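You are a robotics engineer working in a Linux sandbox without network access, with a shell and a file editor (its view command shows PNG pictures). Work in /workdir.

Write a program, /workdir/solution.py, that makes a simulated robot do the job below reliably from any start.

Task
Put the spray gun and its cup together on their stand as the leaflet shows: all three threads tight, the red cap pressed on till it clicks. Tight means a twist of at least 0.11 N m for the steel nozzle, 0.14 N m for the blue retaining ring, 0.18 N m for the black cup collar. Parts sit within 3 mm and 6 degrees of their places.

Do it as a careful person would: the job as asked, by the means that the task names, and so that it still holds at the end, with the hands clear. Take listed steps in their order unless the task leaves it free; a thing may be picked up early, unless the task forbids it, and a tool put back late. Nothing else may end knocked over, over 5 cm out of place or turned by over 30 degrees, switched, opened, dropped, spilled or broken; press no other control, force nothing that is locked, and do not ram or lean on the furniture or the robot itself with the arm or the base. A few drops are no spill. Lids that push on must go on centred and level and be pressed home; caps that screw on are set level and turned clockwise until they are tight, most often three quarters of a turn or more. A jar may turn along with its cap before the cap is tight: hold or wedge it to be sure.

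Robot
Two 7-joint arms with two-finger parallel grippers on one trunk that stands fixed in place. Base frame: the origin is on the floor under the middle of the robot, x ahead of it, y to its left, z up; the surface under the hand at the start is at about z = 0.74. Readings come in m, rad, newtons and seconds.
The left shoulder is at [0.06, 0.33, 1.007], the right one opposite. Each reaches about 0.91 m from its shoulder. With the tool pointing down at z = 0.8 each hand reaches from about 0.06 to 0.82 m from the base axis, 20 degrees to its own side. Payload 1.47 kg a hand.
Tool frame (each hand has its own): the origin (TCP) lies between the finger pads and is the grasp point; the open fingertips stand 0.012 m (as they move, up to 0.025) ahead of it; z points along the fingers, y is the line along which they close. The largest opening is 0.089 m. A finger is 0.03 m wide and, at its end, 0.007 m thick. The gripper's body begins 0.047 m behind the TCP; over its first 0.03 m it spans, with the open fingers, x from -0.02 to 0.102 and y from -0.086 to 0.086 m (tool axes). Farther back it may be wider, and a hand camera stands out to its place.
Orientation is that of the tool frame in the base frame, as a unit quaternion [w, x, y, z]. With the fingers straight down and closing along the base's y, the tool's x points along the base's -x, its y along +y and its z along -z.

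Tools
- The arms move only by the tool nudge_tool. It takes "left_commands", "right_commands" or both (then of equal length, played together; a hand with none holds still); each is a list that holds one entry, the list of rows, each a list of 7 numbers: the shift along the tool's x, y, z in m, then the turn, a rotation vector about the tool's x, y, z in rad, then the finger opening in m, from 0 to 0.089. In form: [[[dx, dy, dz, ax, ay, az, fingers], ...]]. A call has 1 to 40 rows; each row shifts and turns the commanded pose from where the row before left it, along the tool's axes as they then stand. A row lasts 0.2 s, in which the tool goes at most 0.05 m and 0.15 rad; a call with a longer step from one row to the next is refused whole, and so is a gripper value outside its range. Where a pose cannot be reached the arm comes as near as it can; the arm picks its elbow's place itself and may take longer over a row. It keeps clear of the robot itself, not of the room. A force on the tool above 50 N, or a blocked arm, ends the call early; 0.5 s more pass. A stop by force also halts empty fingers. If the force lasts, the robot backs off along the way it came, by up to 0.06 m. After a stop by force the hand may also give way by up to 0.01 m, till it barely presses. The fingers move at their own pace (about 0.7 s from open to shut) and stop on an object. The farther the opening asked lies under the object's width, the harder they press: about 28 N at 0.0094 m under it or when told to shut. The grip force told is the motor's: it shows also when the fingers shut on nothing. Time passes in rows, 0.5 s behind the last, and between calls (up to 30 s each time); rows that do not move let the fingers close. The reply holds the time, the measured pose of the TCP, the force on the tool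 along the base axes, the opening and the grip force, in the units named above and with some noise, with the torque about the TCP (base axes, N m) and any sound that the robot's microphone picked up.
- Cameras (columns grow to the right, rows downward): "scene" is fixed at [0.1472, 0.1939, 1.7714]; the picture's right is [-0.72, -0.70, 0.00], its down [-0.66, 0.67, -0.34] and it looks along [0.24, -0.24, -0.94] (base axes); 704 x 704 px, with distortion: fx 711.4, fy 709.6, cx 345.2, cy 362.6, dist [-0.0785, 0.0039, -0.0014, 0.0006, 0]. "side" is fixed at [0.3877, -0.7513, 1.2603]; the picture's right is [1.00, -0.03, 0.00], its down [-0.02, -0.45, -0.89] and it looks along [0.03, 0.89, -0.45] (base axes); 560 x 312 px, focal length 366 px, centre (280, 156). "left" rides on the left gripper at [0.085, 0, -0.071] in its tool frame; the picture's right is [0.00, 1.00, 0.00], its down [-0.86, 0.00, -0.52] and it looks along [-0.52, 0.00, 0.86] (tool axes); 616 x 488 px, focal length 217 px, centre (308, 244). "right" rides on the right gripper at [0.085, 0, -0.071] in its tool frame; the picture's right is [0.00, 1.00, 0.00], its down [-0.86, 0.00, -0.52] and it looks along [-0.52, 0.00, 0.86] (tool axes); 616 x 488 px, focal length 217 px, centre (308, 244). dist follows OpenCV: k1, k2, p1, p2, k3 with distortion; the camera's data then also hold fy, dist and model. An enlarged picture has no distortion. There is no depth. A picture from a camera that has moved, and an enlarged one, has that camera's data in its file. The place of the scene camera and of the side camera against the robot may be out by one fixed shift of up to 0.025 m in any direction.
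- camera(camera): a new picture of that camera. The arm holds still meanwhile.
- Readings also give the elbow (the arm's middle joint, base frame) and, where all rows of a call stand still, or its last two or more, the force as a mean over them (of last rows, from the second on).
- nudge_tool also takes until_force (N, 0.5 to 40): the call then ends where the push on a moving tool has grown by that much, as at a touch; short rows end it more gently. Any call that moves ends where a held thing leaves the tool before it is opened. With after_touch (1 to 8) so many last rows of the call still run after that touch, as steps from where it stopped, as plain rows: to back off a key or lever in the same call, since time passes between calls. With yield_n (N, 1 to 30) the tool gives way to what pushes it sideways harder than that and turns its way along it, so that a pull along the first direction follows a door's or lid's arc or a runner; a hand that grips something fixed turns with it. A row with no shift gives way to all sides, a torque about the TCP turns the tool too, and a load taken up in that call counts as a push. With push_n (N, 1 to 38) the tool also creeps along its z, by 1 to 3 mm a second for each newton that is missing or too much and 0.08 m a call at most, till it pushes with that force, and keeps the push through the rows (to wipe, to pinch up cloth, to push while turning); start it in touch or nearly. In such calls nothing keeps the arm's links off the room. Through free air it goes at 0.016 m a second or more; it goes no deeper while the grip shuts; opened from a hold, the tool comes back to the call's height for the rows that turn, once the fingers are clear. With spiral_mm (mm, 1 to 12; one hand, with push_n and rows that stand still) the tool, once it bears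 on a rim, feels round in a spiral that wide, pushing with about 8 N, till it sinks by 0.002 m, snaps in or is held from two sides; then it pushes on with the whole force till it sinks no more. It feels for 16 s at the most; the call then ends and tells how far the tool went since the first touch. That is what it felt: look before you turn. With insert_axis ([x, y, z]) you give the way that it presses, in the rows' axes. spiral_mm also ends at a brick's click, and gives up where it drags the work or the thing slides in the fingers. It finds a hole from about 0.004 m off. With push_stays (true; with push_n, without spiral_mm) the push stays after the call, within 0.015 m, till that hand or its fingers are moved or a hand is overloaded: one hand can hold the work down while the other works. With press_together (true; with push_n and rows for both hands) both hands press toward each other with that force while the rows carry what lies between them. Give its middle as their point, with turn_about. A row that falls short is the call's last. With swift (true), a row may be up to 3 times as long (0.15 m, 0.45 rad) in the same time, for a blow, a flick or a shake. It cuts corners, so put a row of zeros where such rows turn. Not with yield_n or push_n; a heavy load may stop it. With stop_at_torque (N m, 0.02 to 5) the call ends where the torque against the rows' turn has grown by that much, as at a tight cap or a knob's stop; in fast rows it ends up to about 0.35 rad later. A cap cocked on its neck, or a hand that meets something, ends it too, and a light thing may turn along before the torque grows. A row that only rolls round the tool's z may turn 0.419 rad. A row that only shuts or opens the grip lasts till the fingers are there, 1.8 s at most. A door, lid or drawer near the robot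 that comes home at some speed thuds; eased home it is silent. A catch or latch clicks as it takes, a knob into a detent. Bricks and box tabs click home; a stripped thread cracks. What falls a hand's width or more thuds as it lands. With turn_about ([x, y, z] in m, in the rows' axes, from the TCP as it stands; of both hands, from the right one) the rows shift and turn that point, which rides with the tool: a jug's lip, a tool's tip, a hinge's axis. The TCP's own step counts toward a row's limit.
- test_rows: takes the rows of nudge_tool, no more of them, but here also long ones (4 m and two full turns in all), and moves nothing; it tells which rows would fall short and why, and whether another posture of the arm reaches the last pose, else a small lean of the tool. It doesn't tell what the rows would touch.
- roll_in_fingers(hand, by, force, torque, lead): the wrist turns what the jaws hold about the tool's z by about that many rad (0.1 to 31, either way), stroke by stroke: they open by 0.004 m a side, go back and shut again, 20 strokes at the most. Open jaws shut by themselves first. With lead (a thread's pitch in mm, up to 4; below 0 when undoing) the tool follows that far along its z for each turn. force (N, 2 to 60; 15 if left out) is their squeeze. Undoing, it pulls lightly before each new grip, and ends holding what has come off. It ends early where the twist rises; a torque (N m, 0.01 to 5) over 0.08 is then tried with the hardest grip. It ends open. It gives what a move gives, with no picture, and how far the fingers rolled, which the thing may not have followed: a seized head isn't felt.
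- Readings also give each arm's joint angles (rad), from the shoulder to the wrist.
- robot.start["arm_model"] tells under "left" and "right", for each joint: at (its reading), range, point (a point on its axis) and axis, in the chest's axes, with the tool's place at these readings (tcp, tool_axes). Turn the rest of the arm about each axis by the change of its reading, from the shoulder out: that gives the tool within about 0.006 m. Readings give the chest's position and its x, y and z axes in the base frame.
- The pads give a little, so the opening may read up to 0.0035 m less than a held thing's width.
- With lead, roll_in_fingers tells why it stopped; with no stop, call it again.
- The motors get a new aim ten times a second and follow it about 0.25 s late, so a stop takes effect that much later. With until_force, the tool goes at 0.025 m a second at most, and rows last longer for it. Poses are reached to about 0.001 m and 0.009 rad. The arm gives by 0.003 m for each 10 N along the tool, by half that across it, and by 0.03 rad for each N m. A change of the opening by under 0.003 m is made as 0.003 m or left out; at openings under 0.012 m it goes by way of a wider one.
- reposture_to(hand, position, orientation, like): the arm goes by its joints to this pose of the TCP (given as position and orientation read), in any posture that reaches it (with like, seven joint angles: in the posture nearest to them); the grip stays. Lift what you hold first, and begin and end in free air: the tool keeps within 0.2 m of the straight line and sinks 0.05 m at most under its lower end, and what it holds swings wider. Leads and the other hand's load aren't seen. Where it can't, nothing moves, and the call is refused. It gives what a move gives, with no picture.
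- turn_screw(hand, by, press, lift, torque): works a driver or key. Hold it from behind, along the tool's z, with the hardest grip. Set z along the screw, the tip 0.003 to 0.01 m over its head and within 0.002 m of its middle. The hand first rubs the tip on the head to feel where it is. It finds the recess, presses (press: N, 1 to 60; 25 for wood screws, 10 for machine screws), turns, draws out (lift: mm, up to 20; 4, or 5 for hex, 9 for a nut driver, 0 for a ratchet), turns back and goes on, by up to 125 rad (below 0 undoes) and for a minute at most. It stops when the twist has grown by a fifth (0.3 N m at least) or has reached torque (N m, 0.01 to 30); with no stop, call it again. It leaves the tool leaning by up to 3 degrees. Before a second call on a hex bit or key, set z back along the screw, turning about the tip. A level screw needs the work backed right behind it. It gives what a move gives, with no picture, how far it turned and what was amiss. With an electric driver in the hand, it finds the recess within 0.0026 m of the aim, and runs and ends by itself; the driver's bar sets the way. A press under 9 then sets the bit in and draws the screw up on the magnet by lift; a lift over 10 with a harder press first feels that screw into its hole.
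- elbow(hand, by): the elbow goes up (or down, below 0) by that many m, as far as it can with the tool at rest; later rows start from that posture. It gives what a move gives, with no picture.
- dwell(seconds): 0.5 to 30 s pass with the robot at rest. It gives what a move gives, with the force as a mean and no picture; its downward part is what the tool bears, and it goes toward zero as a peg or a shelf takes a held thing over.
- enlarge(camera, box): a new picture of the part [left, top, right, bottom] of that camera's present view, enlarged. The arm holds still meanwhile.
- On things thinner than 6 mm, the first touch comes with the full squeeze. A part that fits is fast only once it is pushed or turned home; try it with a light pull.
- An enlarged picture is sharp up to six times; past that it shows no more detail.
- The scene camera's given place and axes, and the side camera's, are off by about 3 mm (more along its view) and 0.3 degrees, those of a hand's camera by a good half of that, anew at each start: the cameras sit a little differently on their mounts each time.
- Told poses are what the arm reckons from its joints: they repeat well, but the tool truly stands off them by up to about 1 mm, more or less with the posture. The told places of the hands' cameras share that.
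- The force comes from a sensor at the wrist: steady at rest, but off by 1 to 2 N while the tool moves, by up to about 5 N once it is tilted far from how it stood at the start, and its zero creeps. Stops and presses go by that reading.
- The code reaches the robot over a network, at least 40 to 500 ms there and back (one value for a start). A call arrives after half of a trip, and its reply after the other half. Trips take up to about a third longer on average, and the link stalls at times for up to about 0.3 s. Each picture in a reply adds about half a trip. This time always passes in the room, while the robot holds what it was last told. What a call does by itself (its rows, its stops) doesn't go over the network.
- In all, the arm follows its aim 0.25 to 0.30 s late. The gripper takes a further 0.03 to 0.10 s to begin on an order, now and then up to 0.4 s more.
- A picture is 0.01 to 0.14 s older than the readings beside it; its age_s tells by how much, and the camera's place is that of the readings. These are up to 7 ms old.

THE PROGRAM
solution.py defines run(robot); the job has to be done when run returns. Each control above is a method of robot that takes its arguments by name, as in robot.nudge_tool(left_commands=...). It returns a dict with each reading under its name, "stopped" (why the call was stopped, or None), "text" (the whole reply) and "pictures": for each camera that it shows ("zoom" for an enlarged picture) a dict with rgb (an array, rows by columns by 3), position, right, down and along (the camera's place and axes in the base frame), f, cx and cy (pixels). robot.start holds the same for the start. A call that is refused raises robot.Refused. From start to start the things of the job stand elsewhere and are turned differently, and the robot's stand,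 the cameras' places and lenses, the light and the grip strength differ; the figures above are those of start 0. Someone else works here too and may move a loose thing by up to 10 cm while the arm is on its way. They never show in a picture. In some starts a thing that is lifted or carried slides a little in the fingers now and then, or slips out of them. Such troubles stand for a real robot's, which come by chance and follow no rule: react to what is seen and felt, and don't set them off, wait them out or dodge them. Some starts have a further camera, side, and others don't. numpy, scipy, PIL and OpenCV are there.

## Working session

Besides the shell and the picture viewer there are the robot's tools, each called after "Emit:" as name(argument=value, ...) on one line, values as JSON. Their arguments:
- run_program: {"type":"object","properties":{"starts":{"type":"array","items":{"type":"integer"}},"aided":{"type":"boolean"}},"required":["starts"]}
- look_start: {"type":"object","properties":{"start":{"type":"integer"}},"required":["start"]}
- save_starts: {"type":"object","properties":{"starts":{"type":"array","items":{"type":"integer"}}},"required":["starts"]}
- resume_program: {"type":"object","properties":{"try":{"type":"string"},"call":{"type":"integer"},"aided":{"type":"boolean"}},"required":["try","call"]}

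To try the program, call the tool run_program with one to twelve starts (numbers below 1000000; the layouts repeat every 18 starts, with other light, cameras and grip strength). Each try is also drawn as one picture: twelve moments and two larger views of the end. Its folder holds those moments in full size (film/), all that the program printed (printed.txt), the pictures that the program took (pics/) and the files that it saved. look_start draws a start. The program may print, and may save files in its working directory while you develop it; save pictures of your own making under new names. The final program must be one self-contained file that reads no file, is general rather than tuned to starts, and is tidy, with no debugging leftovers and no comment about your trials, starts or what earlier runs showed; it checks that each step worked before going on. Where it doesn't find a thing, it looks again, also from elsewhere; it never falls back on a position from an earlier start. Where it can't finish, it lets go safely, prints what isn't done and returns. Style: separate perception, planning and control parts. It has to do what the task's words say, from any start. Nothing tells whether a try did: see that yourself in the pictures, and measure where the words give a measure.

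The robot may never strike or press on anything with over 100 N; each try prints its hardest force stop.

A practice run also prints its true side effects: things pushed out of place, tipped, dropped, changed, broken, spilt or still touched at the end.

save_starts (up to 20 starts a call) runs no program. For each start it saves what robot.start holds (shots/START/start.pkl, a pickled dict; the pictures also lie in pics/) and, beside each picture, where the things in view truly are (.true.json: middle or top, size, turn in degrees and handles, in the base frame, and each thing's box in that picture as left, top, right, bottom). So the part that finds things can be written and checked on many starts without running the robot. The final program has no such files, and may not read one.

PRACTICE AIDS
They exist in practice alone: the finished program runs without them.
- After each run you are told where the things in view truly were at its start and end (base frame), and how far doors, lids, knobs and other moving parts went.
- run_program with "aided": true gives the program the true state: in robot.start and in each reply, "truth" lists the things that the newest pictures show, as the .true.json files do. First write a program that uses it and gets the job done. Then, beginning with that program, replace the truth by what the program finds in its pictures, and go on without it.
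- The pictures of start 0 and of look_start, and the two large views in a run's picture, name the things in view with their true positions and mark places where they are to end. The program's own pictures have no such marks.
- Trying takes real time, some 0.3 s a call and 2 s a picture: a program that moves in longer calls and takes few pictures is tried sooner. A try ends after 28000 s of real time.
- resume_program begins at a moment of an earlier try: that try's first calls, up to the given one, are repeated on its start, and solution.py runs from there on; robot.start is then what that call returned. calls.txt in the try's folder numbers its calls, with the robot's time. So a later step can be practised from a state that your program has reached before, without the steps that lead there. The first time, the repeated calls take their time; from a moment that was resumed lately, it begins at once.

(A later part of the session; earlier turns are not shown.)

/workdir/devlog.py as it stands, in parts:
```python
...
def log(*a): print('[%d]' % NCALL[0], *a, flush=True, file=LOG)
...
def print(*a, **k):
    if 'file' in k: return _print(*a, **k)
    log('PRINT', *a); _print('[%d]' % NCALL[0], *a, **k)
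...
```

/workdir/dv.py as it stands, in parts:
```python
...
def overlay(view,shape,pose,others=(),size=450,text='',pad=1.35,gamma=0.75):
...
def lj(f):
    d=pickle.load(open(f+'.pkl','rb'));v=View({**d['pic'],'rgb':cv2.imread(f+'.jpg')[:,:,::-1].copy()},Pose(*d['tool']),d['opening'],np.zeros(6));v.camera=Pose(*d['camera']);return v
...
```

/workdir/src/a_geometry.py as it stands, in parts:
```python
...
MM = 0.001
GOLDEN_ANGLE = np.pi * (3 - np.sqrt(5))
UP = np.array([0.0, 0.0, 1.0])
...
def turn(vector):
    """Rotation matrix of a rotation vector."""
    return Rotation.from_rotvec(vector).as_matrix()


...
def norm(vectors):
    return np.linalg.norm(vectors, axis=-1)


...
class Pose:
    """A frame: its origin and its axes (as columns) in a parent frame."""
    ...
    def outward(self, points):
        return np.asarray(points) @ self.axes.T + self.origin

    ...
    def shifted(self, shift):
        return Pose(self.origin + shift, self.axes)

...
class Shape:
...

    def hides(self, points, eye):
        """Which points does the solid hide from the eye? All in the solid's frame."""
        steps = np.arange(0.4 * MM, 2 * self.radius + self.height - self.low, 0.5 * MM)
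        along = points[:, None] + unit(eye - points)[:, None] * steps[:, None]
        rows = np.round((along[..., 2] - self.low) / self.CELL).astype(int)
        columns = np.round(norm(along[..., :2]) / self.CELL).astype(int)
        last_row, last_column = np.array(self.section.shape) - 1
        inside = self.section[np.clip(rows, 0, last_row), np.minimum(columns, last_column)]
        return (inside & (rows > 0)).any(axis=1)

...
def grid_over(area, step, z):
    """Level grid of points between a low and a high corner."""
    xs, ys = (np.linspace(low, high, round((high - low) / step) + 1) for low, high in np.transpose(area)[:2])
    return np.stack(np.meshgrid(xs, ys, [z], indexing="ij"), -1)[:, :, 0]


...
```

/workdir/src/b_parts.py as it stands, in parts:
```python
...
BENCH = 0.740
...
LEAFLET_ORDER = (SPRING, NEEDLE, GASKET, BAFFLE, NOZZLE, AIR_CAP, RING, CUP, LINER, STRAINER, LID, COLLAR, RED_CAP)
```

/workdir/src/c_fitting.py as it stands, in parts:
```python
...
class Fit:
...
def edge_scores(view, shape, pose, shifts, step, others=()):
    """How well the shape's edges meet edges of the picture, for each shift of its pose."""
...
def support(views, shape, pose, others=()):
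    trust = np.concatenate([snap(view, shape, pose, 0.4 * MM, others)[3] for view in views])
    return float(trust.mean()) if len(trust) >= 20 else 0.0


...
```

```bash
cd /workdir && cat > src/d_tipped.py <<'EOF'


# =============================================================================
# Perception: parts that have fallen
# =============================================================================

def attitudes(count):
    """Frames whose z axes are spread evenly over all directions."""
    tilts = np.arccos(np.linspace(1, -1, count))
    return [turn(UP * index * GOLDEN_ANGLE) @ turn([0, tilt, 0]) for index, tilt in enumerate(tilts)]


def fit_anyhow(views, part, point, reach, others):
    """The pose of a part that lies near a point in any attitude, from close views."""
    def best_shifted(middle, axes, shifts, step):
        pose = Pose(middle - axes @ part.middle, axes)
        scores = np.mean([edge_scores(view, part.shape, pose, shifts, step, others) for view in views], axis=0)
        return Fit(pose.shifted(shifts[np.argmax(scores)]), scores.max())

    def polished(fit, step):
        cube = np.stack(np.meshgrid(*[(-1, 0, 1)] * 3), -1).reshape(-1, 3)
        turns = [turn(way * step / part.size) for way in cube[cube[:, 2] == 0]]
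        for _ in range(3):
            fit = max((best_shifted(fit.pose.outward(part.middle), fit.pose.axes @ more, cube * step, step)
                       for more in turns), key=lambda fit: fit.support)
        return fit

    step, fits = part.size / 6, []
    level = grid_over(np.array([[-reach, -reach], [reach, reach]]), step, 0).reshape(-1, 3)
    shifts = np.concatenate([level + UP * rise for rise in np.arange(0, 0.017, step)])
    for axes in attitudes(300):
        resting = np.append(point[:2], BENCH + part.shape.hang(axes) + axes[2] @ part.middle)
        fits.append(best_shifted(resting, axes, shifts, step))
    for count in (24, 8, 4):
        fits.sort(key=lambda fit: -fit.support)
        unlike = [fit for index, fit in enumerate(fits)
                  if all(fit.pose.axes[:, 2] @ better.pose.axes[:, 2] < 0.97 for better in fits[:index])]
        step = max(step / 2, 0.5 * MM)
        fits = [polished(fit, step) for fit in unlike[:count]]
    return max(fits, key=lambda fit: fit.support)
EOF
python3 - <<'EOF'
p='/workdir/src/a_geometry.py';s=open(p).read()
old='''    def hides(self, points, eye):
'''
new='''    def hang(self, axes):
        """How far the solid reaches below its origin when it has these axes."""
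        return float((self.outline @ [norm(axes[2, :2]), -axes[2, 2]]).max())

    def hides(self, points, eye):
'''
s=s.replace(old,new,1);open(p,'w').write(s)
EOF
cat > t22.py <<'EOF'
from dv import *
import re,ast,time
N={p.name:p for p in LEAFLET_ORDER};cases=[]
for f in sorted(glob.glob('runs/026_*/log.txt')):
    L=open(f).read()
    for m in re.finditer(r"DROP (.*?) from .*?-> \((\[.*?\]), 'tilt', (\d+).*\n.*look (v\d+)\n(?:.*\n)??.*look (v\d+)",L):
        cases.append((f[:-7],N[m[1]],np.array(ast.literal_eval(m[2]))/1000,int(m[3]),m[4],m[5]))
cases.sort(key=lambda c:c[1].name)
half=int(sys.argv[1]);sel=sys.argv[2:] 
cases=[c for c in cases if not sel or any(k in c[1].name for k in sel)]
ims=[];rng=np.random.default_rng(0)
for d,part,c,tilt,a,b in cases[half::2]:
    V=[lj(d+a),lj(d+b)];t=time.time()
    T=[t for t in pickle.load(open(d+b+'.pkl','rb'))['truth'] if t['name']==part.name]
    if T: c=np.array(T[0]['centre'])
    F=fit_anyhow(V,part,c+rng.uniform(-.006,.006,3),0.01,[]);ft=np.degrees(np.arccos(F.pose.axes[2,2]))
    s='%s %s tilt %d/%d sc %.2f'%(d[-4:-1],part.name.split()[-1],tilt,ft,F.support)
    print(s,'err',np.round(1000*(F.pose.outward(part.middle)-c),1),'low %.1f'%(1000*(F.pose.origin[2]-part.shape.hang(F.pose.axes)-BENCH)),'sup %.2f'%support(V,part.shape,F.pose),'%ds'%(time.time()-t),flush=True)
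    ims+=[overlay(v,part.shape,F.pose,size=235,text=s,pad=1.4) for v in V]
while len(ims)%8: ims.append(0*ims[0])
cv2.imwrite('pics/fit%d.png'%half,np.concatenate([np.concatenate(ims[i:i+8],1) for i in range(0,len(ims),8)]))
EOF
cat > t22.sh <<'EOF'
cd /workdir; export OMP_NUM_THREADS=1 OPENBLAS_NUM_THREADS=1; (python3 t22.py 0 "$@" > a.txt 2>&1 & python3 t22.py 1 "$@" > b.txt 2>&1; wait); cat a.txt b.txt | sort -k2,2; python3 -c "
import cv2,numpy as np;cv2.imwrite('pics/fit.png',np.concatenate([cv2.imread('pics/fit%d.png'%k) for k in(0,1)]))"
EOF
bash t22.sh
```

```text
102 cap tilt 95/157 sc 0.21 err [-8.9  1.  -4.1] low -7.2 sup 0.31 6s
104 cap tilt 95/161 sc 0.25 err [2.8 0.5 4.4] low 1.7 sup 0.27 6s
106 cap tilt 180/179 sc 0.60 err [-0.2  0.3  0. ] low -0.2 sup 0.82 4s
107 cap tilt 180/177 sc 0.66 err [-0.1 -0.3  0.7] low -0.0 sup 0.80 3s
107 cup tilt 90/89 sc 0.55 err [ 0.1 -0.6  1. ] low 0.9 sup 0.62 8s
108 cup tilt 90/93 sc 0.47 err [-0.8 -0.6  2.3] low 0.4 sup 0.52 8s
101 gasket tilt 24/157 sc 0.80 err [-1.1 -0.3 -0.1] low 7.0 sup 0.87 3s
106 gasket tilt 44/137 sc 0.71 err [0.8 0.9 1.9] low 1.8 sup 0.84 3s
108 gasket tilt 21/160 sc 0.80 err [-0.7  0.6 -0.5] low 6.4 sup 0.84 3s
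105 lid tilt 126/125 sc 0.32 err [ 1.1 -0.6 -2.4] low -2.7 sup 0.90 7s
102 needle tilt 83/96 sc 0.28 err [-0.5  1.   2.3] low 5.4 sup 0.34 5s
105 needle tilt 90/89 sc 0.50 err [-0.5 -0.3 -0.6] low 14.5 sup 0.57 5s
106 needle tilt 90/108 sc 0.36 err [-0.2 -1.3 -3.1] low -8.0 sup 0.42 5s
108 needle tilt 90/92 sc 0.47 err [-0.3 -0.1 -0.8] low -0.4 sup 0.58 5s
101 nozzle tilt 118/118 sc 0.43 err [-0.3  0.3 -0.7] low -0.6 sup 0.69 5s
102 nozzle tilt 90/87 sc 0.40 err [ 0.3  0.3 -1.1] low -1.0 sup 0.64 5s
101 ring tilt 180/1 sc 0.72 err [-0.2 -0.9  1.8] low 1.7 sup 0.90 4s
101 ring tilt 20/18 sc 0.58 err [-0.8 -0.7  1.5] low 1.8 sup 0.73 7s
103 ring tilt 180/179 sc 0.65 err [-1.4 -1.1  1.8] low 1.1 sup 0.77 4s
103 ring tilt 90/90 sc 0.60 err [-0.3 -1.2 -0.4] low 0.4 sup 0.72 7s
107 ring tilt 90/93 sc 0.46 err [ 1.3 -0.3  1.7] low 0.9 sup 0.55 7s
101 spring tilt 90/82 sc 0.26 err [-4.5  3.9  8.4] low 15.5 sup 0.38 4s
102 spring tilt 90/81 sc 0.31 err [ 8.2  7.7 14.1] low 12.9 sup 0.39 4s
103 spring tilt 90/106 sc 0.27 err [ 2.  -3.1 12.6] low 9.9 sup 0.35 4s
104 spring tilt 90/95 sc 0.28 err [-0.2 -0.4  0.5] low -0.1 sup 0.47 4s
105 spring tilt 90/97 sc 0.30 err [-0.  -0.1 -1.1] low -2.0 sup 0.44 4s
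106 spring tilt 90/93 sc 0.30 err [-0.  -1.2 -2. ] low -2.2 sup 0.47 4s
107 spring tilt 90/26 sc 0.22 err [ 4.1  3.1 12.6] low 4.9 sup 0.34 4s
108 spring tilt 90/95 sc 0.28 err [9.7 0.3 1.3] low 0.5 sup 0.43 4s
108 strainer tilt 144/146 sc 0.59 err [-0.9  0.5 -0.5] low -0.4 sup 0.66 5s
```

View /workdir/pics/fit.png

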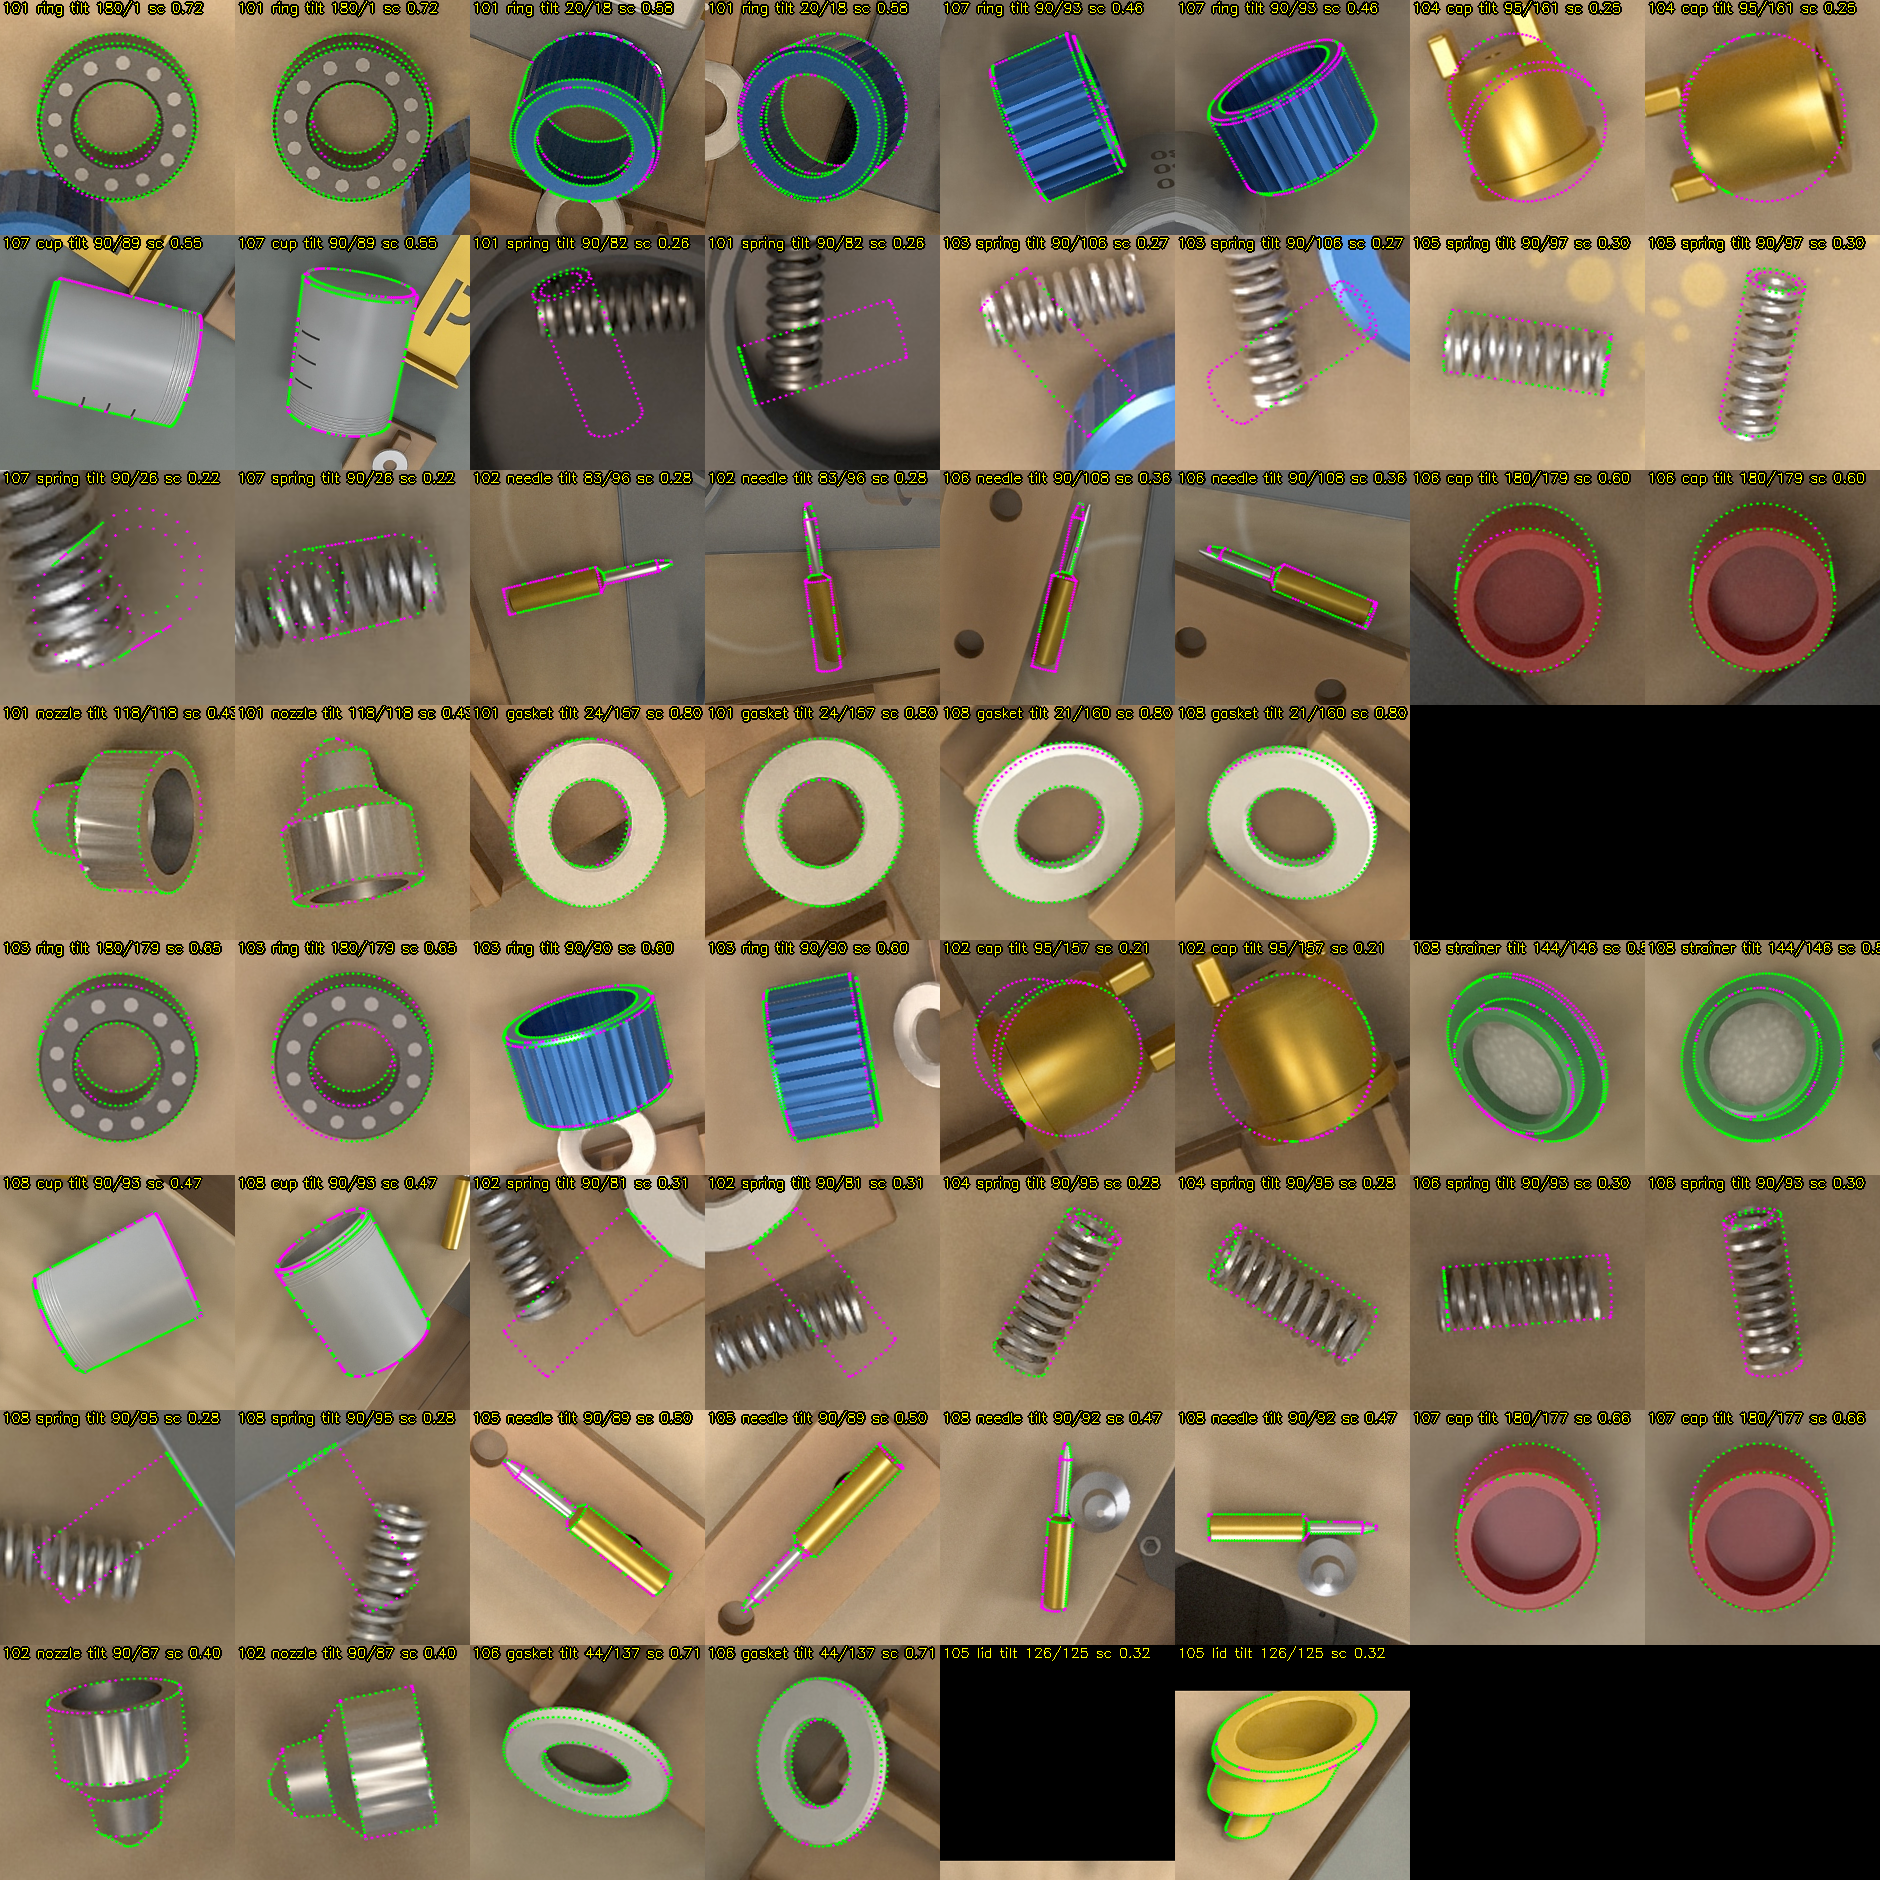

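```bash
cd /workdir && wc -l src/*.py && cat build.sh
```

```text
  191 src/a_geometry.py
  103 src/b_parts.py
  194 src/c_fitting.py
  230 src/d_survey.py
   40 src/d_tipped.py
   77 src/e_bench.py
   71 src/g_reach.py
  135 src/h_grasp.py
  160 src/k_arm.py
  465 src/m_job.py
 1666 total
#!/bin/bash
# build.sh [dev files...] : joins src into solution.py
cd /workdir; cat src/[a-y]_*.py "$@" > solution.py; python3 -m py_compile solution.py && wc -l solution.py
```

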